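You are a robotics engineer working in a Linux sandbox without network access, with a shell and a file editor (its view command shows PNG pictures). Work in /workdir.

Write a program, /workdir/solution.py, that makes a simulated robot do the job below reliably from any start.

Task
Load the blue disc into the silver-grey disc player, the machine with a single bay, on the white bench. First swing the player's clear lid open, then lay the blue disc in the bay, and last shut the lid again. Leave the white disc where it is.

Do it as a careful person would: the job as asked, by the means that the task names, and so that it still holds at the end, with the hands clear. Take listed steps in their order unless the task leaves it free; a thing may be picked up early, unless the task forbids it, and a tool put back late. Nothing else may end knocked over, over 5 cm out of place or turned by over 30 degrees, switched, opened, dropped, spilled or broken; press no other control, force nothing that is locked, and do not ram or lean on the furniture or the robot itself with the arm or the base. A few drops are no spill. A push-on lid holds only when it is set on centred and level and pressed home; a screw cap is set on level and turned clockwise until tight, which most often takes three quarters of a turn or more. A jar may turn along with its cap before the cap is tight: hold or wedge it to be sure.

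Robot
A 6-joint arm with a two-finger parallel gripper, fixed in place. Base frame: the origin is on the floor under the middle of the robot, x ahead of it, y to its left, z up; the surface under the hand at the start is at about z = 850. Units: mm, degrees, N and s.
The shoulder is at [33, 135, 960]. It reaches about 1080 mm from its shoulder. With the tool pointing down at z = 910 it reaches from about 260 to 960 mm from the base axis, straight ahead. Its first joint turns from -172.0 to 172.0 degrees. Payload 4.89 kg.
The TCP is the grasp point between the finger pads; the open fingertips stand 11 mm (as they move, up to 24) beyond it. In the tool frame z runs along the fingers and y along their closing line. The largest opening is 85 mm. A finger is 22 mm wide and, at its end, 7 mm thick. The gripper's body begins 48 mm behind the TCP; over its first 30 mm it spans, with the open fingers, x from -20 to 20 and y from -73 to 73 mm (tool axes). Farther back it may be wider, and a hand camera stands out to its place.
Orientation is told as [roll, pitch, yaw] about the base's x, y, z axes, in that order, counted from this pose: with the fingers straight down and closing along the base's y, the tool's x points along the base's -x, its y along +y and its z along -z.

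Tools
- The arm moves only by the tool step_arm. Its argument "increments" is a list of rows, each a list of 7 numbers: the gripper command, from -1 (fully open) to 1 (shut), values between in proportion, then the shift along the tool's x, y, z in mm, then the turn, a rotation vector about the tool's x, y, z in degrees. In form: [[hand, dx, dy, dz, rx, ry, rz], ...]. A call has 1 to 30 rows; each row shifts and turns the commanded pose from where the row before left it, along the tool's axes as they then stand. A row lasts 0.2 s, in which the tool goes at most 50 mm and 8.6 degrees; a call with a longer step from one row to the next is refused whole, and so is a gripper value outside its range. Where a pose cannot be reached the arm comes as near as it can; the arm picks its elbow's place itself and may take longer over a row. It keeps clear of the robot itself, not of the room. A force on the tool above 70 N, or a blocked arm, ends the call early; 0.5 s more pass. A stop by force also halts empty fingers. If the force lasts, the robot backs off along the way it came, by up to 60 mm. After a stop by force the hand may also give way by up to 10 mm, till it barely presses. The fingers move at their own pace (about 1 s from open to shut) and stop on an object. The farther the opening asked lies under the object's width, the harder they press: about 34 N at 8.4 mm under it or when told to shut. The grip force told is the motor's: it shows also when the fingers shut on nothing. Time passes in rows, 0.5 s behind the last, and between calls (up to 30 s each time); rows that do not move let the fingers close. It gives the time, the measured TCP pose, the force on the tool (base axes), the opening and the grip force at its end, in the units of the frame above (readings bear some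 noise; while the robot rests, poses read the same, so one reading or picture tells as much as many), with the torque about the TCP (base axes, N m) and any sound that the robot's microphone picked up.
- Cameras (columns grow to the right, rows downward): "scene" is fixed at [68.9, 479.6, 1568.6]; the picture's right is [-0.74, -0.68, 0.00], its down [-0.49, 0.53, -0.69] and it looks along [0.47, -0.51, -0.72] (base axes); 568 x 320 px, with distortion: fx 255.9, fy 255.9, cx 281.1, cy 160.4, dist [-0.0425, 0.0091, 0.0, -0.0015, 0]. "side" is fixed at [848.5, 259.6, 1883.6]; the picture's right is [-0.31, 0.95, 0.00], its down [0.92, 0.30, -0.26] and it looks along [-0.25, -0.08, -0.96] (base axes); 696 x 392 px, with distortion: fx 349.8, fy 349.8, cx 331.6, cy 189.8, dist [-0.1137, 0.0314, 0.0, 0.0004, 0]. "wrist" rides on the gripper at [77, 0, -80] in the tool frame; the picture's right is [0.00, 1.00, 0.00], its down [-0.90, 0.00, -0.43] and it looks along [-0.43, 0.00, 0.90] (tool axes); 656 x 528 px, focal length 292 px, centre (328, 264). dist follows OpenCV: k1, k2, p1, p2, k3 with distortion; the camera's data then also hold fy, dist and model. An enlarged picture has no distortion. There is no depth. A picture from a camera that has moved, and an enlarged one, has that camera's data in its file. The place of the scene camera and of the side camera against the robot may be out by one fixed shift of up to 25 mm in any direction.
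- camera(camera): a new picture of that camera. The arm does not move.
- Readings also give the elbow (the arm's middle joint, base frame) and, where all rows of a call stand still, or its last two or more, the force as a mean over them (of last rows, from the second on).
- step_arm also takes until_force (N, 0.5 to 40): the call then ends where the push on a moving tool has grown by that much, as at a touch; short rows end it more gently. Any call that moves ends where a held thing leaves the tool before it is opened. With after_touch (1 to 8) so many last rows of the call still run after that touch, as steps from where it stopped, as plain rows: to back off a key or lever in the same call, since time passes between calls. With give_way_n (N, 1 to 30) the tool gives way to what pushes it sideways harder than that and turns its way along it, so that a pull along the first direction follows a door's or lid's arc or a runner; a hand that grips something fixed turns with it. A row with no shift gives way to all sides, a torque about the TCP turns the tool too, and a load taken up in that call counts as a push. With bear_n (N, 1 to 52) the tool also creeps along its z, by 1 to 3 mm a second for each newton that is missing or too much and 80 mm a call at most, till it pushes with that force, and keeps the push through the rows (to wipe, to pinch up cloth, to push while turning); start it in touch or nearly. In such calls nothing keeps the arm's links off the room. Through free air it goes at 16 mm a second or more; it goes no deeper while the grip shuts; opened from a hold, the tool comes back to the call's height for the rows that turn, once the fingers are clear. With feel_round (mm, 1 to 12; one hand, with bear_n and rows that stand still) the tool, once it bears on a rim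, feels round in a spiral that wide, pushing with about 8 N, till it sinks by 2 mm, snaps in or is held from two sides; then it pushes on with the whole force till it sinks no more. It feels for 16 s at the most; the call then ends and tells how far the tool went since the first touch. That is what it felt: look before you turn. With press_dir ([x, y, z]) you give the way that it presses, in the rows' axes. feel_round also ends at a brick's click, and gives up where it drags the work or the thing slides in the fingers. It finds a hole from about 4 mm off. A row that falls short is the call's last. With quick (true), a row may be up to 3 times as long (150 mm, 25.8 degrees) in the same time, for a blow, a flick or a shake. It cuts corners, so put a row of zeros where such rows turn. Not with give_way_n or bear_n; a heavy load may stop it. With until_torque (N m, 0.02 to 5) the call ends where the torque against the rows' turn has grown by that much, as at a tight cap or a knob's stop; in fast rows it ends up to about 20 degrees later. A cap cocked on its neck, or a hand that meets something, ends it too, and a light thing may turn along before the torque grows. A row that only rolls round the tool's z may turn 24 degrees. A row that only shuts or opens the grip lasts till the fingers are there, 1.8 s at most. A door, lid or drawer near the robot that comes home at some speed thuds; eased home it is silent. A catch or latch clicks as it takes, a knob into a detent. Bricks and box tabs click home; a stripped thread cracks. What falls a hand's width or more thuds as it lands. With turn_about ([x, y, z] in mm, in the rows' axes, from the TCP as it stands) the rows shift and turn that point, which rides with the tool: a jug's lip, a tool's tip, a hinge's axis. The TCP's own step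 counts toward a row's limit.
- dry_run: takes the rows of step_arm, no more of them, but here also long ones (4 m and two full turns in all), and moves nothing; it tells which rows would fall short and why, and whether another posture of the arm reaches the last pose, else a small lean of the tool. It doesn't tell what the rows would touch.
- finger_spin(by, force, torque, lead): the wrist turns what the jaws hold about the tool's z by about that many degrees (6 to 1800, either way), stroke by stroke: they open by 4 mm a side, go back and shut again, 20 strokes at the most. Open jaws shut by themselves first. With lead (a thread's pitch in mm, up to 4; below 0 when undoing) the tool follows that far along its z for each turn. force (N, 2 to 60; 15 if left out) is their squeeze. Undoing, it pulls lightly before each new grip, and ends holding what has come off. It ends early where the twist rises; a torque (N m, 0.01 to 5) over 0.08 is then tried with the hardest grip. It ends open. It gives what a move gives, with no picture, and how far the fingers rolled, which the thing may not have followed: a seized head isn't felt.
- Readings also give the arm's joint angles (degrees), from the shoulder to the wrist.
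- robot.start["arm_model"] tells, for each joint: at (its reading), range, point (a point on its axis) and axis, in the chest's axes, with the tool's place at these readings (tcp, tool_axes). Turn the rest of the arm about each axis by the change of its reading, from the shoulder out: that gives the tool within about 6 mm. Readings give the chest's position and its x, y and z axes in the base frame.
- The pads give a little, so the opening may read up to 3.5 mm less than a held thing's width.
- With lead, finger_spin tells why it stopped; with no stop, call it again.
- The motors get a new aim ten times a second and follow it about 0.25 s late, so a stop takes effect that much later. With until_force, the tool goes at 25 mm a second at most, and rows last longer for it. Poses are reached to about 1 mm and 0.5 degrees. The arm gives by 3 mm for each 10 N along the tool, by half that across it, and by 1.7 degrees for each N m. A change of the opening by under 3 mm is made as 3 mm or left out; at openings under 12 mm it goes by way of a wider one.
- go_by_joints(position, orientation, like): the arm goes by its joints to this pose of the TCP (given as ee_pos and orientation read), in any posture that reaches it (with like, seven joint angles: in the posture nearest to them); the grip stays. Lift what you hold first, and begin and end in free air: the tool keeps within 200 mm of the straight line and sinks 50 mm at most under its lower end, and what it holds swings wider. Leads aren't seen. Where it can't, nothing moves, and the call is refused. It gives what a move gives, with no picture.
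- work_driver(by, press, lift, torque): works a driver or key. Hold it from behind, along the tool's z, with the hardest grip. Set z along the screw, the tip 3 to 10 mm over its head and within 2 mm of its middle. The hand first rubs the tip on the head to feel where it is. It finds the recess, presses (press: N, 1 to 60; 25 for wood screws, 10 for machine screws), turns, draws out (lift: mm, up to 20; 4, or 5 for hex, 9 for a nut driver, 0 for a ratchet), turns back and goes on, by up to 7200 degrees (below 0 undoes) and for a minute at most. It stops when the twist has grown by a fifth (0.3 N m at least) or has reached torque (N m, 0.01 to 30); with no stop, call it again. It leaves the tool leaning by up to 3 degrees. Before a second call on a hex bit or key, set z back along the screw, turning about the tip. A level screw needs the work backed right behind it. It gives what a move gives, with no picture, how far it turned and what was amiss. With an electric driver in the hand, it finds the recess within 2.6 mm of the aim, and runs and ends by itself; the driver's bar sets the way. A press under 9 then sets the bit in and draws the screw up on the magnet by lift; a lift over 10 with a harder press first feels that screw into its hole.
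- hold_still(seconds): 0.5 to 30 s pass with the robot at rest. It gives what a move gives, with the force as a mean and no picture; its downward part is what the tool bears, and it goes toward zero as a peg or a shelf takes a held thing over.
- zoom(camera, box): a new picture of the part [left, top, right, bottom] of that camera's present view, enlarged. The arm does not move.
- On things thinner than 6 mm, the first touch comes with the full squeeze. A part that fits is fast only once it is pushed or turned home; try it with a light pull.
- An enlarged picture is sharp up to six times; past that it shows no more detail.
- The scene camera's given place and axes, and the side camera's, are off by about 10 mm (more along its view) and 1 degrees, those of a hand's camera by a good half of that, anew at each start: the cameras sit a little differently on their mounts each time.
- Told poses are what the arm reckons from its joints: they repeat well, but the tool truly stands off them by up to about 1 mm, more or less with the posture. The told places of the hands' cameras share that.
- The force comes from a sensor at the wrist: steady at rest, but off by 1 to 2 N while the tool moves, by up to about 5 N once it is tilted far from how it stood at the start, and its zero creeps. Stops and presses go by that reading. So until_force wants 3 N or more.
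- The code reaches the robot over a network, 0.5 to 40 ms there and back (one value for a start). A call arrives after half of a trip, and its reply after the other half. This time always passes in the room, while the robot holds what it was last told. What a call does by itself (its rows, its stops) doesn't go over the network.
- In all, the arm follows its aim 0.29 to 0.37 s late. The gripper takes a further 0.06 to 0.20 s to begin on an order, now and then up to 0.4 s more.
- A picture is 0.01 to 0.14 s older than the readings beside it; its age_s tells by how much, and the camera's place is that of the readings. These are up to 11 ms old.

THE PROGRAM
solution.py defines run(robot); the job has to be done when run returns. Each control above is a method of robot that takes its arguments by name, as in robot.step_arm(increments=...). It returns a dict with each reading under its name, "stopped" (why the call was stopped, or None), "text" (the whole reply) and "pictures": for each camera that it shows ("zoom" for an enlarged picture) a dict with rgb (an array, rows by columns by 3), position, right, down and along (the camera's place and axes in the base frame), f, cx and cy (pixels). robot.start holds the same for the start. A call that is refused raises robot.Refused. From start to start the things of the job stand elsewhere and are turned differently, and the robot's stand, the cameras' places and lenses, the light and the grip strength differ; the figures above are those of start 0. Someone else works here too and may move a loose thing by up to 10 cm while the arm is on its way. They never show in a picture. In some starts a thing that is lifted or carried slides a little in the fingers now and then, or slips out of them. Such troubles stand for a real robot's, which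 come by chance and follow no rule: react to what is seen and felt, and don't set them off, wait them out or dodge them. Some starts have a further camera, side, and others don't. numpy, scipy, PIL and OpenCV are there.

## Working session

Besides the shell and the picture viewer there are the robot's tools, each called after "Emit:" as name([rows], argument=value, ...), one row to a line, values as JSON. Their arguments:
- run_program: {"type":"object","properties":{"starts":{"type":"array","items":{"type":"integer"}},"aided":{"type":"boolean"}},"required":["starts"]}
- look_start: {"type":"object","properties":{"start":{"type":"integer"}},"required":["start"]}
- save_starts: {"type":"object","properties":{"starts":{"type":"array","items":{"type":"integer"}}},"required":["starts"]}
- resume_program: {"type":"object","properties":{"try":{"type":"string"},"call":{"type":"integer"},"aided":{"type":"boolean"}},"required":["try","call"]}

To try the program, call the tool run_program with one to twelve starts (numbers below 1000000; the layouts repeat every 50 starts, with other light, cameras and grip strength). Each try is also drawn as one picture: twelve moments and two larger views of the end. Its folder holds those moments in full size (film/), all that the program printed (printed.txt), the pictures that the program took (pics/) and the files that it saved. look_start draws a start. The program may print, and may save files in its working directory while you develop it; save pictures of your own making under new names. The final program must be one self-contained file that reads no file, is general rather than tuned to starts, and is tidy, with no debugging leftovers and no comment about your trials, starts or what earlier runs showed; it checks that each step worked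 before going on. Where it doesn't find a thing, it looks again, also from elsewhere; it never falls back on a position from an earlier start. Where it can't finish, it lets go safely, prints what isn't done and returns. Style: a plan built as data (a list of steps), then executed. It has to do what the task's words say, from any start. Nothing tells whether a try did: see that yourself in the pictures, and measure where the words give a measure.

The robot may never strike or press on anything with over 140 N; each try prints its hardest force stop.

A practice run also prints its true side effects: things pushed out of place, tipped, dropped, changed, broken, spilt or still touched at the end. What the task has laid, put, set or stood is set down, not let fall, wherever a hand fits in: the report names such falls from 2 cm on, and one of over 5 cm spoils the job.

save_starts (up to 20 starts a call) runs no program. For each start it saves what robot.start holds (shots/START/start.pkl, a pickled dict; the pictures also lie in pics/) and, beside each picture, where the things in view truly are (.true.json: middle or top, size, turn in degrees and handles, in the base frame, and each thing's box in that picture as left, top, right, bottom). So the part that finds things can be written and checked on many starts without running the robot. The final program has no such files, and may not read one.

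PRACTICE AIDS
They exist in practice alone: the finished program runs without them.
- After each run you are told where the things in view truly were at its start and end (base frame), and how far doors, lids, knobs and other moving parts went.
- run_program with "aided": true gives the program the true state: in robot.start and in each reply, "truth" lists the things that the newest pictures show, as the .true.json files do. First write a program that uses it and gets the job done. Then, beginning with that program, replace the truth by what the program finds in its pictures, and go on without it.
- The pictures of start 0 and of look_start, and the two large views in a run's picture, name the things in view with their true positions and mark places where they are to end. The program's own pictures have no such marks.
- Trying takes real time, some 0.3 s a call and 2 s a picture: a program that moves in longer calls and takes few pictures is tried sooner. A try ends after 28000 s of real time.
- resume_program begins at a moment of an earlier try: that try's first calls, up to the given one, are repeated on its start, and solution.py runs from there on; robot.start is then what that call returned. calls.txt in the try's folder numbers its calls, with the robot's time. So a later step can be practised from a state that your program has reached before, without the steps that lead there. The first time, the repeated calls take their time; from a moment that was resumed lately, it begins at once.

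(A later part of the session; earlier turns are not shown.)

Emit:
run_program(starts=[22,23,24,25,26,27], aided=true)

```text
start 22: the program ran to its end; ended at 199 s after 153 calls; force stops 0; side effects: disc master was dropped, not set down; master disc was let fall 8 cm into its place; picture: runs/016_start22/film.png
truly, at the start (base frame, mm): player lid middle [764.0, 269.0, 936.0], turned to -0.0 degrees (shut 0.0, open 100.0); master disc middle [503.0, 118.0, 851.0], turned -168.0 degrees; player bay top [767.0, 273.0, 910.0], turned -45.0 degrees
truly, at the end (base frame, mm): player lid middle [830.0, 335.0, 1019.0], turned to 95.9 degrees (shut 0.0, open 100.0); master disc middle [529.0, 160.0, 851.0], turned -135.0 degrees; player bay top [767.0, 273.0, 910.0], turned -45.0 degrees
truly, parts that move: player lid turns from 0 (shut) to 100 (open) degrees: -0 at the start, -0 to 95.9 on the way, 95.9 at the end; player play button slides from 0 (shut) to 3 (open) mm: -0 at the start, -0 to -0 on the way, -0 at the end; player skip button slides from 0 (shut) to 3 (open) mm: -0 at the start, -0 to -0 on the way, -0 at the end; player stop button slides from 0 (shut) to 3 (open) mm: -0 at the start, -0 to -0 on the way, -0 at the end; copier start button slides from 0 (shut) to 3 (open) mm: -0 at the start, -0 to -0 on the way, -0 at the end; disc copy lid turns from 0 (shut) to 100 (open) degrees: -0 at the start, -0 to -0 on the way, -0 at the end; store bench second drawer slides from 0 (shut) to 360 (open) mm: 0 at the start, 0 to 0 on the way, 0 at the end; player power switch slides from 0 (shut) to 14 (open) mm: 0 at the start, 0 to 0 on the way, 0 at the end
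DROP 4 (array([ -89., -249.,  -59.]), 180) gap 0.0
Could not lay the disc in the bay: dropped
   t 118.1 tcp [  45. -173.   91.]
Could not slide the disc over the edge: the arm fell short of its aim
   t 158.3 tcp [ 127. -785.  403.]
Could not slide the disc over the edge: the arm fell short of its aim
   t 198.5 tcp [ 128. -785.  404.]
Not done: slide the disc over the edge; pick up the disc; lay the disc in the bay; seat the disc on the spindle; shut the lid; check that the disc is in place

start 23: the program ran to its end; ended at 236 s after 179 calls; force stops 0; side effects: disc master was dropped, not set down; master disc was let fall 8 cm into its place; picture: runs/016_start23/film.png
truly, at the start (base frame, mm): player lid middle [835.0, 199.0, 936.0], turned to -0.0 degrees (shut 0.0, open 100.0); master disc middle [641.0, -82.0, 851.0], turned -167.0 degrees; player bay top [838.0, 202.0, 910.0], turned -45.0 degrees; copier power switch middle [392.0, 459.0, 931.0], slid to 0.0 (shut 0.0, open 14.0); copier start button middle [555.0, 301.0, 928.0], slid to -0.0 (shut 0.0, open 3.0); disc master lid middle [502.0, 535.0, 951.0], turned to -0.0 degrees (shut 0.0, open 100.0); blank disc middle [399.0, 188.0, 851.0], turned -45.0 degrees
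truly, at the end (base frame, mm): player lid middle [900.0, 264.0, 1020.0], turned to 94.9 degrees (shut 0.0, open 100.0); master disc middle [706.0, 74.0, 886.0], turned 93.0 degrees; player bay top [838.0, 202.0, 910.0], turned -45.0 degrees
truly, parts that move: player lid turns from 0 (shut) to 100 (open) degrees: -0 at the start, -0 to 94.9 on the way, 94.9 at the end; copier power switch slides from 0 (shut) to 14 (open) mm: 0 at the start, 0 to 0 on the way, 0 at the end; copier start button slides from 0 (shut) to 3 (open) mm: -0 at the start, -0 to -0 on the way, -0 at the end; disc master lid turns from 0 (shut) to 100 (open) degrees: -0 at the start, -0 to -0 on the way, -0 at the end; player stop button slides from 0 (shut) to 3 (open) mm: -0 at the start, -0 to -0 on the way, -0 at the end; player skip button slides from 0 (shut) to 3 (open) mm: -0 at the start, -0 to -0 on the way, -0 at the end; player play button slides from 0 (shut) to 3 (open) mm: -0 at the start, -0 to -0 on the way, -0 at the end; player power switch slides from 0 (shut) to 14 (open) mm: 0 at the start, 0 to 0 on the way, 0 at the end
DROP 2 (array([  76., -283.,  -59.]), 0) gap 0.0
Could not lay the disc in the bay: dropped
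   t 105.5 tcp [  51. -232.   92.]
DROP 3 (array([  -4., -184.,  -24.]), 144) gap 0.0
Could not lay the disc in the bay: dropped
   t 155.8 tcp [  48. -203.   91.]
Could not slide the disc over the edge: the arm fell short of its aim
   t 195.0 tcp [  25. -796.  403.]
Could not slide the disc over the edge: the arm fell short of its aim
   t 235.1 tcp [  27. -794.  405.]
Not done: slide the disc over the edge; pick up the disc; lay the disc in the bay; seat the disc on the spindle; shut the lid; check that the disc is in place

start 24: the program ran to its end; ended at 418 s after 283 calls; force stops 0; side effects: none; picture: runs/016_start24/film.png
truly, at the start (base frame, mm): player lid middle [835.0, 270.0, 936.0], turned to -0.0 degrees (shut 0.0, open 100.0); master disc middle [631.0, 60.0, 851.0], turned 179.0 degrees; player bay top [838.0, 273.0, 910.0], turned -45.0 degrees; copier start button middle [555.0, 371.0, 928.0], slid to -0.0 (shut 0.0, open 3.0); player play button middle [716.0, 222.0, 913.0], slid to -0.0 (shut 0.0, open 3.0); blank disc middle [399.0, 258.0, 851.0], turned -45.0 degrees
truly, at the end (base frame, mm): player lid middle [835.0, 270.0, 936.0], turned to -0.0 degrees (shut 0.0, open 100.0); master disc middle [837.0, 273.0, 919.0], turned 21.0 degrees; player bay top [838.0, 273.0, 910.0], turned -45.0 degrees; player skip button middle [752.0, 186.0, 913.0], slid to -0.0 (shut 0.0, open 3.0); player stop button middle [787.0, 151.0, 913.0], slid to -0.0 (shut 0.0, open 3.0); player play button middle [716.0, 222.0, 913.0], slid to -0.0 (shut 0.0, open 3.0); disc player middle [852.0, 216.0, 891.0], turned -45.0 degrees; player power switch middle [943.0, 175.0, 916.0], slid to 0.0 (shut 0.0, open 14.0);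 player mains cord middle [981.0, 321.0, 876.0]; copier start button middle [555.0, 371.0, 928.0], slid to -0.0 (shut 0.0, open 3.0); disc copy lid middle [633.0, 474.0, 951.0], turned to -0.0 degrees (shut 0.0, open 100.0); player mains plug middle [1068.0, 326.0, 905.0], turned -45.0 degrees
truly, parts that move: player lid turns from 0 (shut) to 100 (open) degrees: -0 at the start, -0 to 95.4 on the way, -0 at the end; copier start button slides from 0 (shut) to 3 (open) mm: -0 at the start, -0 to -0 on the way, -0 at the end; player play button slides from 0 (shut) to 3 (open) mm: -0 at the start, -0 to -0 on the way, -0 at the end; player skip button slides from 0 (shut) to 3 (open) mm: -0 at the start, -0 to -0 on the way, -0 at the end; player stop button slides from 0 (shut) to 3 (open) mm: -0 at the start, -0 to -0 on the way, -0 at the end; player power switch slides from 0 (shut) to 14 (open) mm: 0 at the start, 0 to 0 on the way, 0 at the end; store bench second drawer slides from 0 (shut) to 360 (open) mm: 0 at the start, 0 to 0 on the way, 0 at the end; disc copy lid turns from 0 (shut) to 100 (open) degrees: -0 at the start, -0 to -0 on the way, -0 at the end
DROP 7 (array([ -20., -120.,   80.]), 28) gap 1.3
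Could not lay the disc in the bay: dropped
   t 106.1 tcp [ 37. -87.  91.]
DROP 3 (array([  69., -236.,  -59.]), 0) gap 0.0
Could not lay the disc in the bay: dropped
   t 170.4 tcp [  48. -202.   91.]
DROP 9 (array([-23.,  -8.,  62.]), 28) gap 1.3
Could not lay the disc in the bay: dropped
   t 222.4 tcp [ 33. -29.  92.]
DROP 7 (array([-13., -52.,  60.]), 28) gap 1.3
Could not lay the disc in the bay: dropped
   t 289.9 tcp [ 37. -87.  91.]
w47 disc [-1.3  3.4 10.8] tilt 10.7 err [ 0.4  0.5 -0.2]
The blue disc is in the player and the lid is shut.

start 25: the program ran to its end; ended at 205 s after 153 calls; force stops 0; side effects: disc master was dropped, not set down; picture: runs/016_start25/film.png
truly, at the start (base frame, mm): player lid middle [835.0, 270.0, 936.0], turned to -0.0 degrees (shut 0.0, open 100.0); master disc middle [523.0, 173.0, 851.0], turned -164.0 degrees; player bay top [838.0, 273.0, 910.0], turned -45.0 degrees; copier power switch middle [392.0, 530.0, 931.0], slid to 0.0 (shut 0.0, open 14.0); desk fan vanes middle [221.0, 812.0, 1115.0], turned to 0.0 degrees (shut 0.0, open 180.0); disc master lid middle [502.0, 605.0, 951.0], turned to -0.0 degrees (shut 0.0, open 100.0); copier start button middle [555.0, 371.0, 928.0], slid to -0.0 (shut 0.0, open 3.0)
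truly, at the end (base frame, mm): player lid middle [900.0, 335.0, 1019.0], turned to 95.8 degrees (shut 0.0, open 100.0); master disc middle [672.0, 76.0, 851.0], turned -42.0 degrees; player bay top [838.0, 273.0, 910.0], turned -45.0 degrees
truly, parts that move: player lid turns from 0 (shut) to 100 (open) degrees: -0 at the start, -0 to 95.8 on the way, 95.8 at the end; copier power switch slides from 0 (shut) to 14 (open) mm: 0 at the start, 0 to 0 on the way, 0 at the end; desk fan vanes turns from 0 (shut) to 180 (open) degrees: 0 at the start, 0 to 0 on the way, 0 at the end; disc master lid turns from 0 (shut) to 100 (open) degrees: -0 at the start, -0 to -0 on the way, -0 at the end; copier start button slides from 0 (shut) to 3 (open) mm: -0 at the start, -0 to -0 on the way, -0 at the end; player play button slides from 0 (shut) to 3 (open) mm: -0 at the start, -0 to -0 on the way, -0 at the end; player skip button slides from 0 (shut) to 3 (open) mm: -0 at the start, -0 to -0 on the way, -0 at the end; player stop button slides from 0 (shut) to 3 (open) mm: -0 at the start, -0 to -0 on the way, -0 at the end
DROP 5 (array([  21., -257.,  -59.]), 180) gap 0.0
Could not lay the disc in the bay: dropped
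   t 118.7 tcp [  42. -144.   92.]
Could not slide the disc over the edge: the arm fell short of its aim
   t 162.0 tcp [  77. -836.  405.]
Could not slide the disc over the edge: the arm fell short of its aim
   t 203.8 tcp [  74. -832.  403.]
Not done: slide the disc over the edge; pick up the disc; lay the disc in the bay; seat the disc on the spindle; shut the lid; check that the disc is in place

start 26: the program ran to its end; ended at 196 s after 144 calls; force stops 0; side effects: disc master was dropped, not set down; master disc was let fall 9 cm into its place; picture: runs/016_start26/film.png
truly, at the start (base frame, mm): player lid middle [799.0, 234.0, 936.0], turned to -0.0 degrees (shut 0.0, open 100.0); master disc middle [733.0, -59.0, 851.0], turned -144.0 degrees; player bay top [802.0, 237.0, 910.0], turned -45.0 degrees; copier power switch middle [357.0, 494.0, 931.0], slid to 0.0 (shut 0.0, open 14.0)
truly, at the end (base frame, mm): player lid middle [864.0, 299.0, 1020.0], turned to 94.5 degrees (shut 0.0, open 100.0); master disc middle [647.0, 31.0, 851.0], turned -53.0 degrees; player bay top [802.0, 237.0, 910.0], turned -45.0 degrees
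truly, parts that move: player lid turns from 0 (shut) to 100 (open) degrees: -0 at the start, -0 to 94.5 on the way, 94.5 at the end; copier power switch slides from 0 (shut) to 14 (open) mm: 0 at the start, 0 to 0 on the way, 0 at the end; player stop button slides from 0 (shut) to 3 (open) mm: -0 at the start, -0 to -0 on the way, -0 at the end; player skip button slides from 0 (shut) to 3 (open) mm: -0 at the start, -0 to -0 on the way, -0 at the end; player play button slides from 0 (shut) to 3 (open) mm: -0 at the start, -0 to -0 on the way, -0 at the end; player power switch slides from 0 (shut) to 14 (open) mm: 0 at the start, 0 to 0 on the way, 0 at the end; store bench second drawer slides from 0 (shut) to 360 (open) mm: 0 at the start, 0 to 0 on the way, 0 at the end; copier start button slides from 0 (shut) to 3 (open) mm: -0 at the start, -0 to -0 on the way, -0 at the end
DROP 5 (array([  37., -255.,  -59.]), 180) gap 0.0
Could not lay the disc in the bay: dropped
   t 111.4 tcp [  44. -144.   92.]
Could not slide the disc over the edge: the arm fell short of its aim
   t 151.2 tcp [  82. -809.  406.]
Could not slide the disc over the edge: the arm fell short of its aim
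   t 195.0 tcp [  81. -808.  408.]
Not done: slide the disc over the edge; pick up the disc; lay the disc in the bay; seat the disc on the spindle; shut the lid; check that the disc is in place

start 27: the program ran to its end; ended at 383 s after 256 calls; force stops 0; side effects: none; picture: runs/016_start27/film.png
truly, at the start (base frame, mm): player lid middle [870.0, 234.0, 936.0], turned to -0.0 degrees (shut 0.0, open 100.0); master disc middle [717.0, 23.0, 851.0], turned 81.0 degrees; player bay top [873.0, 237.0, 910.0], turned -45.0 degrees; copier power switch middle [428.0, 494.0, 931.0], slid to 0.0 (shut 0.0, open 14.0); desk fan vanes middle [256.0, 776.0, 1115.0], turned to 0.0 degrees (shut 0.0, open 180.0)
truly, at the end (base frame, mm): player lid middle [870.0, 234.0, 936.0], turned to -0.0 degrees (shut 0.0, open 100.0); master disc middle [874.0, 237.0, 919.0], turned -124.0 degrees; player bay top [873.0, 237.0, 910.0], turned -45.0 degrees; player skip button middle [787.0, 151.0, 913.0], slid to -0.0 (shut 0.0, open 3.0); player stop button middle [822.0, 116.0, 913.0], slid to -0.0 (shut 0.0, open 3.0); player play button middle [752.0, 186.0, 913.0], slid to -0.0 (shut 0.0, open 3.0); disc player middle [887.0, 181.0, 891.0], turned -45.0 degrees; player power switch middle [978.0, 140.0, 916.0], slid to -0.0 (shut 0.0, open 14.0); player mains cord middle [1016.0, 286.0, 876.0]; copier start button middle [590.0, 336.0, 928.0], slid to -0.0 (shut 0.0, open 3.0); disc copy lid middle [669.0, 438.0, 951.0], turned to -0.0 degrees (shut 0.0, open 100.0); player mains plug middle [1103.0, 291.0, 905.0], turned -45.0 degrees
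truly, parts that move: player lid turns from 0 (shut) to 100 (open) degrees: -0 at the start, -0 to 95.4 on the way, -0 at the end; copier power switch slides from 0 (shut) to 14 (open) mm: 0 at the start, 0 to 0 on the way, 0 at the end; desk fan vanes turns from 0 (shut) to 180 (open) degrees: 0 at the start, 0 to 0 on the way, 0 at the end; player stop button slides from 0 (shut) to 3 (open) mm: -0 at the start, -0 to -0 on the way, -0 at the end; player skip button slides from 0 (shut) to 3 (open) mm: -0 at the start, -0 to -0 on the way, -0 at the end; player play button slides from 0 (shut) to 3 (open) mm: -0 at the start, -0 to -0 on the way, -0 at the end; copier start button slides from 0 (shut) to 3 (open) mm: -0 at the start, -0 to -0 on the way, -0 at the end; store bench second drawer slides from 0 (shut) to 360 (open) mm: 0 at the start, 0 to 0 on the way, 0 at the end
DROP 1 (array([  26., -236.,  -59.]), 0) gap 0.0
Could not lay the disc in the bay: dropped
   t 108.2 tcp [  54. -261.   91.]
DROP 5 (array([   4., -134.,   48.]), 52) gap 10.0
Could not lay the disc in the bay: dropped
   t 161.4 tcp [  46. -147.   92.]
DROP 0 (array([  21., -228.,  -59.]), 0) gap 0.0
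Could not lay the disc in the bay: dropped
   t 210.1 tcp [  54. -260.   63.]
DROP 9 (array([-19.,  -5.,  62.]), 28) gap 1.2
Could not lay the disc in the bay: dropped
   t 264.1 tcp [ 32. -29.  91.]
w47 disc [-2.1  2.6 11.7] tilt 10.4 err [ 0.6 -0.6  0.7]
The blue disc is in the player and the lid is shut.
```

```bash
cd /workdir && cat mk.sh && wc -l src/*.py && cat src/a_head.py src/c_hand.py
```

```text
#!/bin/bash
cd /workdir; cat src/a_head.py src/b_vision.py src/c_hand.py src/d_job.py > solution.py
[ "$1" = final ] || cat dev/log.py $1 >> solution.py
python3 -c "import ast;ast.parse(open('solution.py').read())"
  118 src/a_head.py
  294 src/b_vision.py
   86 src/c_hand.py
  344 src/d_job.py
  842 total
"""Load the blue disc into the single-bay player: open the lid, lay the disc in, shut the lid.

Everything is found with the hand camera. The disc is too thin to be picked off the bench, so it
is slid part way over the front edge and taken by its faces. Units: mm, degrees, N.
"""
from collections import Counter, namedtuple

import cv2
import numpy as np
from scipy.ndimage import map_coordinates
from scipy.optimize import least_squares
from scipy.spatial.transform import Rotation

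UP = np.array([0.0, 0.0, 1.0])
BENCH_Z = 850.0

# The hand, in the tool frame.
CAMERA_AT = np.array([77.0, 0.0, -80.0])
TOOL_DOWN = np.diag([-1.0, 1.0, -1.0])
WIDE = 85.0

# The disc.
DISC_RADIUS = 60.0
DISC_THICKNESS = 1.2
LABEL_RADIUS = 57.6
HUB_RADIUS = 17.0

# The player, in its own frame: (right, back, up) from the middle of the bay's floor.
DECK_Z = BENCH_Z + 60.0
BODY = (-100.0, 200.0, -150.0, 90.0)
BAY = (-80.0, 80.0, -75.0, 75.0)
BUTTONS = [(u - 14.7, u + 14.7, -130.0, -114.7) for u in (-50.0, 0.0, 50.0)]
BUTTON_HEIGHT = 6.0
DISPLAY = (113.0, 186.5, 38.8, 59.6)
WALL_HEIGHT = 24.0
HINGE = (79.2, 25.0)
LID_HALF_WIDTH = 82.5
LID_LENGTH = 157.5
TAB_RADIUS = 165.0
TAB_WIDTH = 44.0
LID_OPEN = 97.0


class Setback(Exception):
    """A step didn't work out; the plan says where to take up again."""


# ---------------------------------------------------------------- geometry

def unit(v):
    v = np.asarray(v, float)
    return v / np.linalg.norm(v, axis=-1, keepdims=True)


def turn(axis, degrees):
    return Rotation.from_rotvec(unit(axis) * np.radians(degrees)).as_matrix()


def level(v):
    return np.asarray(v, float) * [1, 1, 0]


def at_height(point, z):
    return np.array([point[0], point[1], z])


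def bearing(degrees):
    return turn(UP, degrees)[:, 0]


def azimuth(v):
    return np.degrees(np.arctan2(v[1], v[0]))


def upright(forward, lean=0.0):
    """Tool axes with the fingers down, leaning towards `forward`, and the camera behind them."""
    return turn(np.cross(forward, UP), lean) @ turn(UP, azimuth(forward)) @ TOOL_DOWN


def sideways(heading, pitch):
    """Tool axes with one finger above the other, pointing along `heading` and `pitch` down."""
    left = np.cross(UP, heading)
    return turn(left, pitch) @ np.column_stack([left, UP, heading])


def fingertip(opening):
    """How far the fingertips stand beyond the TCP at this opening."""
    return np.sqrt(57.5 ** 2 - (opening / 2 - 5.5) ** 2) - 33.0


class Frame:
    """A level frame with the axes right, back (away from the robot) and up."""

    def __init__(self, origin, yaw):
        self.origin, self.yaw = np.asarray(origin, float), yaw
        self.axes = turn(UP, yaw)
        self.right, self.back = self.axes[:, 0], self.axes[:, 1]

    def world(self, local):
        return self.origin + np.asarray(local, float) @ self.axes.T

    def local(self, point):
        return (np.asarray(point, float) - self.origin) @ self.axes

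    def heading(self, leftward):
        return turn(UP, leftward) @ self.back


class Disc(namedtuple("Disc", "centre normal")):
    @property
    def tilt(self):
        return np.degrees(np.arccos(np.clip(self.normal[2], -1, 1)))

    @property
    def on_bench(self):
        return self.tilt < 4 and abs(self.centre[2] - BENCH_Z) < 6


# ---------------------------------------------------------------- moving

class Hand:
    """Takes the tool through poses, each a (position, axes) pair in the base frame."""

    def __init__(self, robot):
        self.robot = robot
        self.opening = WIDE
        self.sounds = ""
        self.note(robot.start)
        self.aim = self.tcp

    def note(self, reply):
        self.reply = reply
        axes = Rotation.from_euler("xyz", reply["orientation"], degrees=True).as_matrix()
        self.tcp = np.array(reply["ee_pos"], float), axes @ TOOL_DOWN
        self.gap = reply["finger_gap"]
        self.sounds += str(reply.get("heard") or "")
        return reply

    def row(self, shift=(0, 0, 0), spin=(0, 0, 0)):
        return [float(x) for x in (1 - 2 * self.opening / WIDE, *shift, *spin)]

    def rows_through(self, poses, step, swing):
        rows = []
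        place, axes = self.aim
        for goal, goal_axes in poses:
            spin = Rotation.from_matrix(axes.T @ goal_axes).as_rotvec(degrees=True)
            count = int(np.ceil(max(np.linalg.norm(goal - place) / step,
                                    np.linalg.norm(spin) / swing, 1e-6)))
            for _ in range(count):
                rows.append(self.row(axes.T @ (goal - place) / count, spin / count))
                axes = axes @ Rotation.from_rotvec(spin / count, degrees=True).as_matrix()
            place = goal
        return rows

    def travel(self, poses, step=45, swing=8, guard=None):
        """Returns why the arm stopped on the way, or None."""
        rows = self.rows_through(poses, step, swing)
        options = {"until_force": guard} if guard else {}
        for first in range(0, len(rows), 30):
            reply = self.note(self.robot.step_arm(increments=rows[first:first + 30], **options))
            if reply["stopped"]:
                self.aim = self.tcp
                return reply["stopped"]
        self.aim = poses[-1]
        if np.linalg.norm(self.aim[0] - self.tcp[0]) > 10:
            self.aim = self.tcp
            return "the arm fell short of its aim"
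        return None

    def move(self, *poses, opening=None, **pace):
        if opening is not None:
            self.opening = opening
        trouble = self.travel(poses, **pace)
        if trouble:
            raise Setback(trouble)

    def shifted(self, offset):
        return self.aim[0] + offset, self.aim[1]

    def touch(self, offset):
        """Feel along `offset`; returns whether something was met."""
        return self.travel([self.shifted(offset)], step=2, guard=4) is not None

    def grip(self, opening):
        self.opening = opening
        self.note(self.robot.step_arm(increments=[self.row()] * 3))

    def withdraw(self):
        """Back out along the fingers, then rise clear with the fingers pointing steeply down."""
        pointing = self.aim[1][:, 2]
        place, axes = self.shifted(-60 * pointing)
        poses = [(place, axes)]
        pitch = np.degrees(np.arcsin(np.clip(-pointing[2], -1, 1)))
        if pitch < 70:
            axes = turn(np.cross(UP, pointing), 70 - pitch) @ axes
        poses.append((at_height(place, max(place[2], DECK_Z + 140)), axes))
        self.travel(poses, step=30)

    def picture(self, mount):
        self.note(self.robot.step_arm(increments=[self.row()]))
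        picture = self.robot.camera(camera="wrist")["pictures"]["wrist"]
        return View(picture, self.tcp, self.gap, mount)
```

```bash
cd /workdir && cat src/b_vision.py
```

```text
# ---------------------------------------------------------------- seeing

class View:
    """A hand-camera picture. `mount` is the camera's error on its mount: shift, then turn."""

    def __init__(self, picture, tcp, opening, mount):
        seen_axes = np.column_stack([picture["right"], picture["down"], picture["along"]])
        self.told_axes = Rotation.from_matrix(seen_axes).as_matrix()
        self.told_place = tcp[0] + tcp[1] @ CAMERA_AT
        self.focal = picture["f"]
        self.middle = np.array([picture["cx"], picture["cy"]]) - 0.5
        rgb = cv2.GaussianBlur(picture["rgb"].astype(np.float32), (0, 0), 0.7)
        self.red, self.grey = rgb[..., 0], rgb.mean(axis=2)
        self.blueness = (rgb[..., 2] - rgb[..., 0]) / (rgb[..., 2] + rgb[..., 0] + 20)
        self.clear = np.zeros(self.grey.shape, np.uint8)
        self.clear[2:285, 2:-2] = 1
        if opening > WIDE - 5:
            self.clear[285:300, 2:-2] = self.clear[300:435, 255:401] = 1
        self.remount(mount)

    def remount(self, mount):
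        self.place = self.told_place + self.told_axes @ mount[:3]
        self.axes = self.told_axes @ Rotation.from_rotvec(np.radians(mount[3:])).as_matrix()

    def project(self, points):
        local = (np.asarray(points) - self.place) @ self.axes
        return self.middle + self.focal * local[..., :2] / np.maximum(local[..., 2:], 1)

    def on_level(self, pixels, z):
        flat = (np.asarray(pixels, float) - self.middle) / self.focal
        rays = np.concatenate([flat, np.ones_like(flat[..., :1])], axis=-1) @ self.axes.T
        return self.place + rays * (z - self.place[2]) / np.minimum(rays[..., 2:], -1e-3)

    def read(self, channel, pixels):
        return map_coordinates(channel, [pixels[..., 1], pixels[..., 0]], order=1)

    def shows(self, pixels):
        """Which pixels lie in the picture and aren't covered by the fingers."""
        return map_coordinates(self.clear, [pixels[..., 1], pixels[..., 0]], order=0) > 0


Outline = namedtuple("Outline", "points tangents brighter")
Edges = namedtuple("Edges", "pixels normals found")
Fit = namedtuple("Fit", "values quality edges")


def find_edges(view, channel, outline, reach):
    """For each outline point, the strongest dark-to-bright edge within `reach` pixels."""
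    start = view.project(outline.points)
    along = unit(view.project(outline.points + outline.tangents) - start + 1e-9)
    normals = along[:, ::-1] * [-1, 1]
    to_bright = view.project(outline.points + outline.brighter) - start
    normals *= np.sign(np.sum(normals * to_bright, axis=1, keepdims=True))
    offsets = np.arange(-reach - 1, reach + 1.01, 0.5)
    pixels = start[:, None] + offsets[:, None] * normals[:, None]
    profiles = view.read(channel, pixels)
    rise = profiles[:, 2:] - profiles[:, :-2]
    best = rise[:, 1:-1].argmax(axis=1) + 1
    before, peak, after = (rise[np.arange(len(best)), best + k] for k in (-1, 0, 1))
    fraction = 0.25 * (before - after) / np.minimum(before - 2 * peak + after, -1e-6)
    found = view.shows(pixels).all(axis=1) & (peak > 3) & (peak >= np.maximum(before, after))
    return Edges(start + (offsets[best + 1] + fraction)[:, None] * normals, normals, found)


def misfit(view, outline, edges):
    return np.sum((view.project(outline.points) - edges.pixels) * edges.normals, axis=1)


def fit_outline(view, channel, outline_of, values, reaches):
    """Fit `outline_of(values)` to the picture. Quality is the share of it that lies on edges."""
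    for reach in reaches:
        edges = find_edges(view, channel, outline_of(values), reach)
        if edges.found.sum() < 16:
            return Fit(values, 0.0, edges)
        values = least_squares(lambda x: misfit(view, outline_of(x), edges)[edges.found], values,
                               loss="cauchy", f_scale=max(reach / 5, 0.4), max_nfev=25).x
    close = edges.found & (np.abs(misfit(view, outline_of(values), edges)) < 0.8)
    return Fit(values, close.mean(), edges._replace(found=close))


def label_outline(centre, normal, outer=LABEL_RADIUS, inner=HUB_RADIUS):
    """The two edges of the blue label: against the white rim and against the white hub."""
    first = unit(np.cross(normal, [1.0, 0.0, -0.1]))
    angles = 2 * np.pi * np.r_[np.arange(72) / 72, np.arange(36) / 36][:, None]
    radial = np.cos(angles) * first + np.sin(angles) * np.cross(normal, first)
    is_outer = (np.arange(len(angles)) < 72)[:, None]
    return Outline(centre + radial * np.where(is_outer, outer, inner), np.cross(normal, radial),
                   np.where(is_outer, radial, -radial))


def blue_patches(view):
    mask = ((view.blueness > 0.17) & (view.clear > 0)).astype(np.uint8)
    mask = cv2.morphologyEx(mask, cv2.MORPH_CLOSE, np.ones((3, 3), np.uint8))
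    contours, _ = cv2.findContours(mask, cv2.RETR_EXTERNAL, cv2.CHAIN_APPROX_NONE)
    return [c[:, 0] for c in contours if cv2.contourArea(c) > 150]


def fit_flat_disc(view, guess):
    """Fit a disc that lies on the bench; the values are x, y and its apparent scale."""
    def outline(x):
        return label_outline(at_height(x, BENCH_Z + DISC_THICKNESS), UP,
                             LABEL_RADIUS * x[2], HUB_RADIUS * x[2])
    return fit_outline(view, view.red, outline, np.r_[guess[:2], 1.0], (7, 4, 2))


def circle_poses(view, contour):
    """The two poses in which the label would show as the ellipse round this contour."""
    (x, y), (width, height), angle = cv2.fitEllipse(contour)
    spin = turn(UP, angle)
    to_ellipse = spin.T @ np.array([[view.focal, 0, view.middle[0] - x],
                                    [0, view.focal, view.middle[1] - y], [0, 0, 1]])
    shape = np.diag([4 / max(width, 1) ** 2, 4 / max(height, 1) ** 2, -1])
    (low, mid, high), vectors = np.linalg.eigh(to_ellipse.T @ shape @ to_ellipse)
    axis = vectors[:, 0] * np.sign(vectors[2, 0]) * np.sqrt((mid - low) / (high - low))
    side = vectors[:, 2] * np.sqrt((high - mid) / (high - low))
    scale = LABEL_RADIUS / np.sqrt(-low * high)
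    return [Disc(view.place + view.axes @ (high * axis + low * s * side) * scale,
                 -view.axes @ (axis + s * side)) for s in (1, -1)]


def fit_free_disc(view, guess):
    """Fit a disc in any pose; returns the quality of the fit and the disc."""
    across = unit(np.cross(guess.normal, [1.0, 0.0, -0.1]))
    leans = np.array([across, np.cross(guess.normal, across)]) / DISC_RADIUS

    def pose(x):
        return Disc(guess.centre + x[:3], unit(guess.normal + x[3:] @ leans))
    fit = fit_outline(view, view.red, lambda x: label_outline(*pose(x)), np.zeros(5), (7, 4, 2))
    return fit.quality, pose(fit.values)


def find_disc(view, slack=0.02):
    """The blue disc in this view, or None. `slack` allows for a camera that isn't trued up."""
    candidates = []
    for contour in blue_patches(view):
        for z in (BENCH_Z, DECK_Z + 10):
            spread = view.on_level(contour, z)[:, :2].astype(np.float32)
            middle, radius = cv2.minEnclosingCircle(spread)
            if not 0.7 < radius / LABEL_RADIUS < 1.2:
                continue
            if z == BENCH_Z:
                fit = fit_flat_disc(view, middle)
                if abs(fit.values[2] - 1) < slack:
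                    centre = at_height(fit.values, BENCH_Z + DISC_THICKNESS)
                    candidates.append((fit.quality * 1.15, Disc(centre, UP)))
            else:
                candidates.append(fit_free_disc(view, Disc(at_height(middle, z), UP)))
        candidates += [fit_free_disc(view, guess) for guess in circle_poses(view, contour)
                       if BENCH_Z - 60 < guess.centre[2] < DECK_Z + 120]
    candidates = [(quality, disc) for quality, disc in candidates
                  if quality > 0.55 and BENCH_Z - 8 < disc.centre[2] < DECK_Z + 90]
    return max(candidates, key=lambda c: c[0])[1] if candidates else None


def fit_mount(sightings):
    """The camera's mount error from (view, flat-disc fit) pairs, and the misfit left in pixels."""
    def residuals(x):
        outline = label_outline(at_height(x[6:8], BENCH_Z + DISC_THICKNESS), UP, *x[8:])
        parts = [x[:3] / 6, x[3:6] / 0.6, x[8:] - [LABEL_RADIUS, HUB_RADIUS]]
        for view, fit in sightings:
            view.remount(x[:6])
            parts.append(misfit(view, outline, fit.edges)[fit.edges.found] / 3)
        return np.concatenate(parts)
    guess = np.r_[np.zeros(6), sightings[-1][1].values[:2], LABEL_RADIUS, HUB_RADIUS]
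    solution = least_squares(residuals, guess)
    return solution.x[:6], 3 * np.sqrt(np.mean(solution.fun[8:] ** 2))


def inside(box, u, v, margin=0.0):
    left, right, front, back = box
    return (u > left - margin) & (u < right + margin) & (v > front - margin) & (v < back + margin)


def player_guesses(view, count=3, cell=4.0):
    """Likely player frames: a dark bay, buttons and display on a light deck, at any yaw."""
    centre = view.on_level(view.middle - [0, 80], DECK_Z)
    x, y = np.meshgrid(*(c + np.arange(-600, 600, cell) for c in centre[:2]))
    pixels = view.project(np.dstack([x, y, np.full_like(x, DECK_Z + 4)]))
    shown = view.shows(pixels)
    plan = np.log(view.read(view.grey, pixels) + 8)
    plan = np.where(shown, plan - np.median(plan[shown]), 0).astype(np.float32)
    dx, dy = np.meshgrid(*[np.arange(-256, 257, cell)] * 2)
    scored = []
    for yaw in range(-180, 180, 6):
        u, v, _ = np.moveaxis(np.dstack([dx, dy, 0 * dx]) @ turn(UP, yaw), 2, 0)
        small = [*BUTTONS, DISPLAY]
        bay = inside(BAY, u, v, -18)
        spots = np.any([inside(box, u, v, -2) for box in small], axis=0)
        deck = inside(BODY, u, v, -6) & ~inside(BAY, u, v, 24)
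        deck &= ~np.any([inside(box, u, v, 5) for box in small], axis=0)
        weights = [(part / part.sum()).astype(np.float32) for part in (bay, spots, deck)]
        bay_mean, spot_mean, deck_mean = (cv2.filter2D(plan, -1, w) for w in weights)
        spread = np.sqrt(np.maximum(cv2.filter2D(plan ** 2, -1, weights[2]) - deck_mean ** 2, 0))
        score = (deck_mean - np.maximum(bay_mean, spot_mean)) / (spread + 0.15)
        best = np.unravel_index(score.argmax(), score.shape)
        scored.append((score[best], Frame([x[best], y[best], DECK_Z], yaw)))
    return [frame for _, frame in sorted(scored, key=lambda s: -s[0])[:count]]


def player_outline(camera):
    """Edges that show with the lid open or shut, for a camera at this place in the player frame."""
    sides = []
    for (left, right, front, back), height in [*((b, BUTTON_HEIGHT) for b in BUTTONS), (DISPLAY, 0.5)]:
        corners = np.array([[left, front, 0], [right, front, 0], [right, back, 0], [left, back, 0]])
        for start, end in zip(corners, np.roll(corners, -1, axis=0)):
            outward = np.cross(unit(end - start), UP)
            lift = UP * (0 if (camera - start) @ outward > 0 else height)
            sides.append((start + lift, end + lift, outward, 4.0))
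    sides.append((np.array([-70, BAY[3], 0]), np.array([70, BAY[3], 0]), np.array([0, 1.0, 0]), 12.0))
    rows = []
    for start, end, outward, spacing in sides:
        length, along = np.linalg.norm(end - start), unit(end - start)
        rows += [(start + along * s, along, outward)
                 for s in np.linspace(3, length - 3, int(length / spacing))]
    return Outline(*np.moveaxis(np.array(rows), 1, 0))


def fit_player(view, guess):
    """Refine a player frame; returns the quality of the fit and the frame."""
    model = player_outline(guess.local(view.place))

    def pose(x):
        return Frame(guess.origin + [x[0], x[1], 0], guess.yaw + x[2])

    def outline(x):
        frame = pose(x)
        return Outline(frame.world(model.points), model.tangents @ frame.axes.T,
                       model.brighter @ frame.axes.T)
    fit = fit_outline(view, view.grey, outline, np.zeros(3), (7, 5, 3, 2))
    return fit.quality, pose(fit.values)


def find_player(view, last=None):
    """The player's frame in this view, or None. It is tried where it was `last` seen first."""
    if last is not None:
        quality, frame = fit_player(view, last)
        if quality > 0.7:
            return frame
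    quality, frame = max((fit_player(view, g) for g in player_guesses(view)), key=lambda f: f[0])
    return frame if quality > 0.35 else None


def on_lid(angle, u, radius, above=1.0):
    """Points of the lid in the player frame, by their distance from the hinge."""
    u, radius = np.broadcast_arrays(np.asarray(u, float), np.asarray(radius, float))
    sin, cos = np.sin(np.radians(angle)), np.cos(np.radians(angle))
    return np.stack([u, HINGE[0] - radius * cos + above * sin,
                     HINGE[1] + radius * sin + above * cos], axis=-1)


def find_lid_angle(view, player):
    """The angle at which the lid's dark frame and tab stand out best, or None."""
    side, bar, tab = np.arange(30, 150, 12.0), np.arange(34, 75, 10.0), np.arange(-15, 16, 5.0)
    samples = [(s * LID_HALF_WIDTH, r, s * (LID_HALF_WIDTH + 6), r) for s in (1, -1) for r in side]
    samples += [(s * u, LID_LENGTH, s * u, LID_LENGTH + 7) for s in (1, -1) for u in bar]
    samples += [(u, r, np.copysign(32, u) + u / 3, r) for u in tab for r in (165, 171)]
    samples += [(u, 171, u, 180) for u in tab]
    dark_u, dark_r, light_u, light_r = np.array(samples).T
    angles, scores = np.arange(-4, 104, 0.5), []
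    for angle in angles:
        dark = view.project(player.world(on_lid(angle, dark_u, dark_r, 2)))
        light = view.project(player.world(on_lid(angle, light_u, light_r, 2)))
        shown = view.shows(dark) & view.shows(light)
        contrast = np.log((view.read(view.grey, light) + 8) / (view.read(view.grey, dark) + 8))
        scores.append(np.clip(contrast[shown], -0.6, 0.6).sum() / max(shown.sum(), 25))
    best = np.argmax(scores)
    if scores[best] < 0.25:
        return None
    angle = angles[(np.abs(angles - angles[best]) < 4) & (scores > 0.9 * scores[best])].mean()
    return angle if angle > 2.5 else 0.0


def find_bench_edge(view, start):
    """A frame on the bench's front edge, searched for ahead of the frame `start`; or None."""
    u, v = np.meshgrid(np.arange(-300, 301, 10.0), np.arange(-420, 60, 0.5), indexing="ij")
    pixels = view.project(start.world(np.dstack([u, v, 0 * u])))
    light = np.log(view.read(view.grey, pixels) + 8)
    shown = view.shows(pixels)
    span = 12
    drop = np.where(shown[:, span:] & shown[:, :-span], light[:, span:] - light[:, :-span], 0)
    drop = cv2.blur(drop, (span - 1, 1))
    steps = drop.argmax(axis=1)
    us, vs = u[:, 0], v[0, steps + span // 2]
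    strong = drop.max(axis=1) > 0.35
    us, vs = us[strong], vs[strong]
    lines = [np.polyfit(us[[i, j]], vs[[i, j]], 1)
             for i in range(0, len(us), 2) for j in range(i + 8, len(us), 3)]
    agree = max((np.abs(np.polyval(line, us) - vs) < 2.5 for line in lines), key=np.sum, default=None)
    if agree is None or agree.sum() < 25:
        return None
    slope, offset = np.polyfit(us[agree], vs[agree], 1)
    return Frame(start.world([0, offset, 0]), start.yaw + np.degrees(np.arctan(slope)))
```

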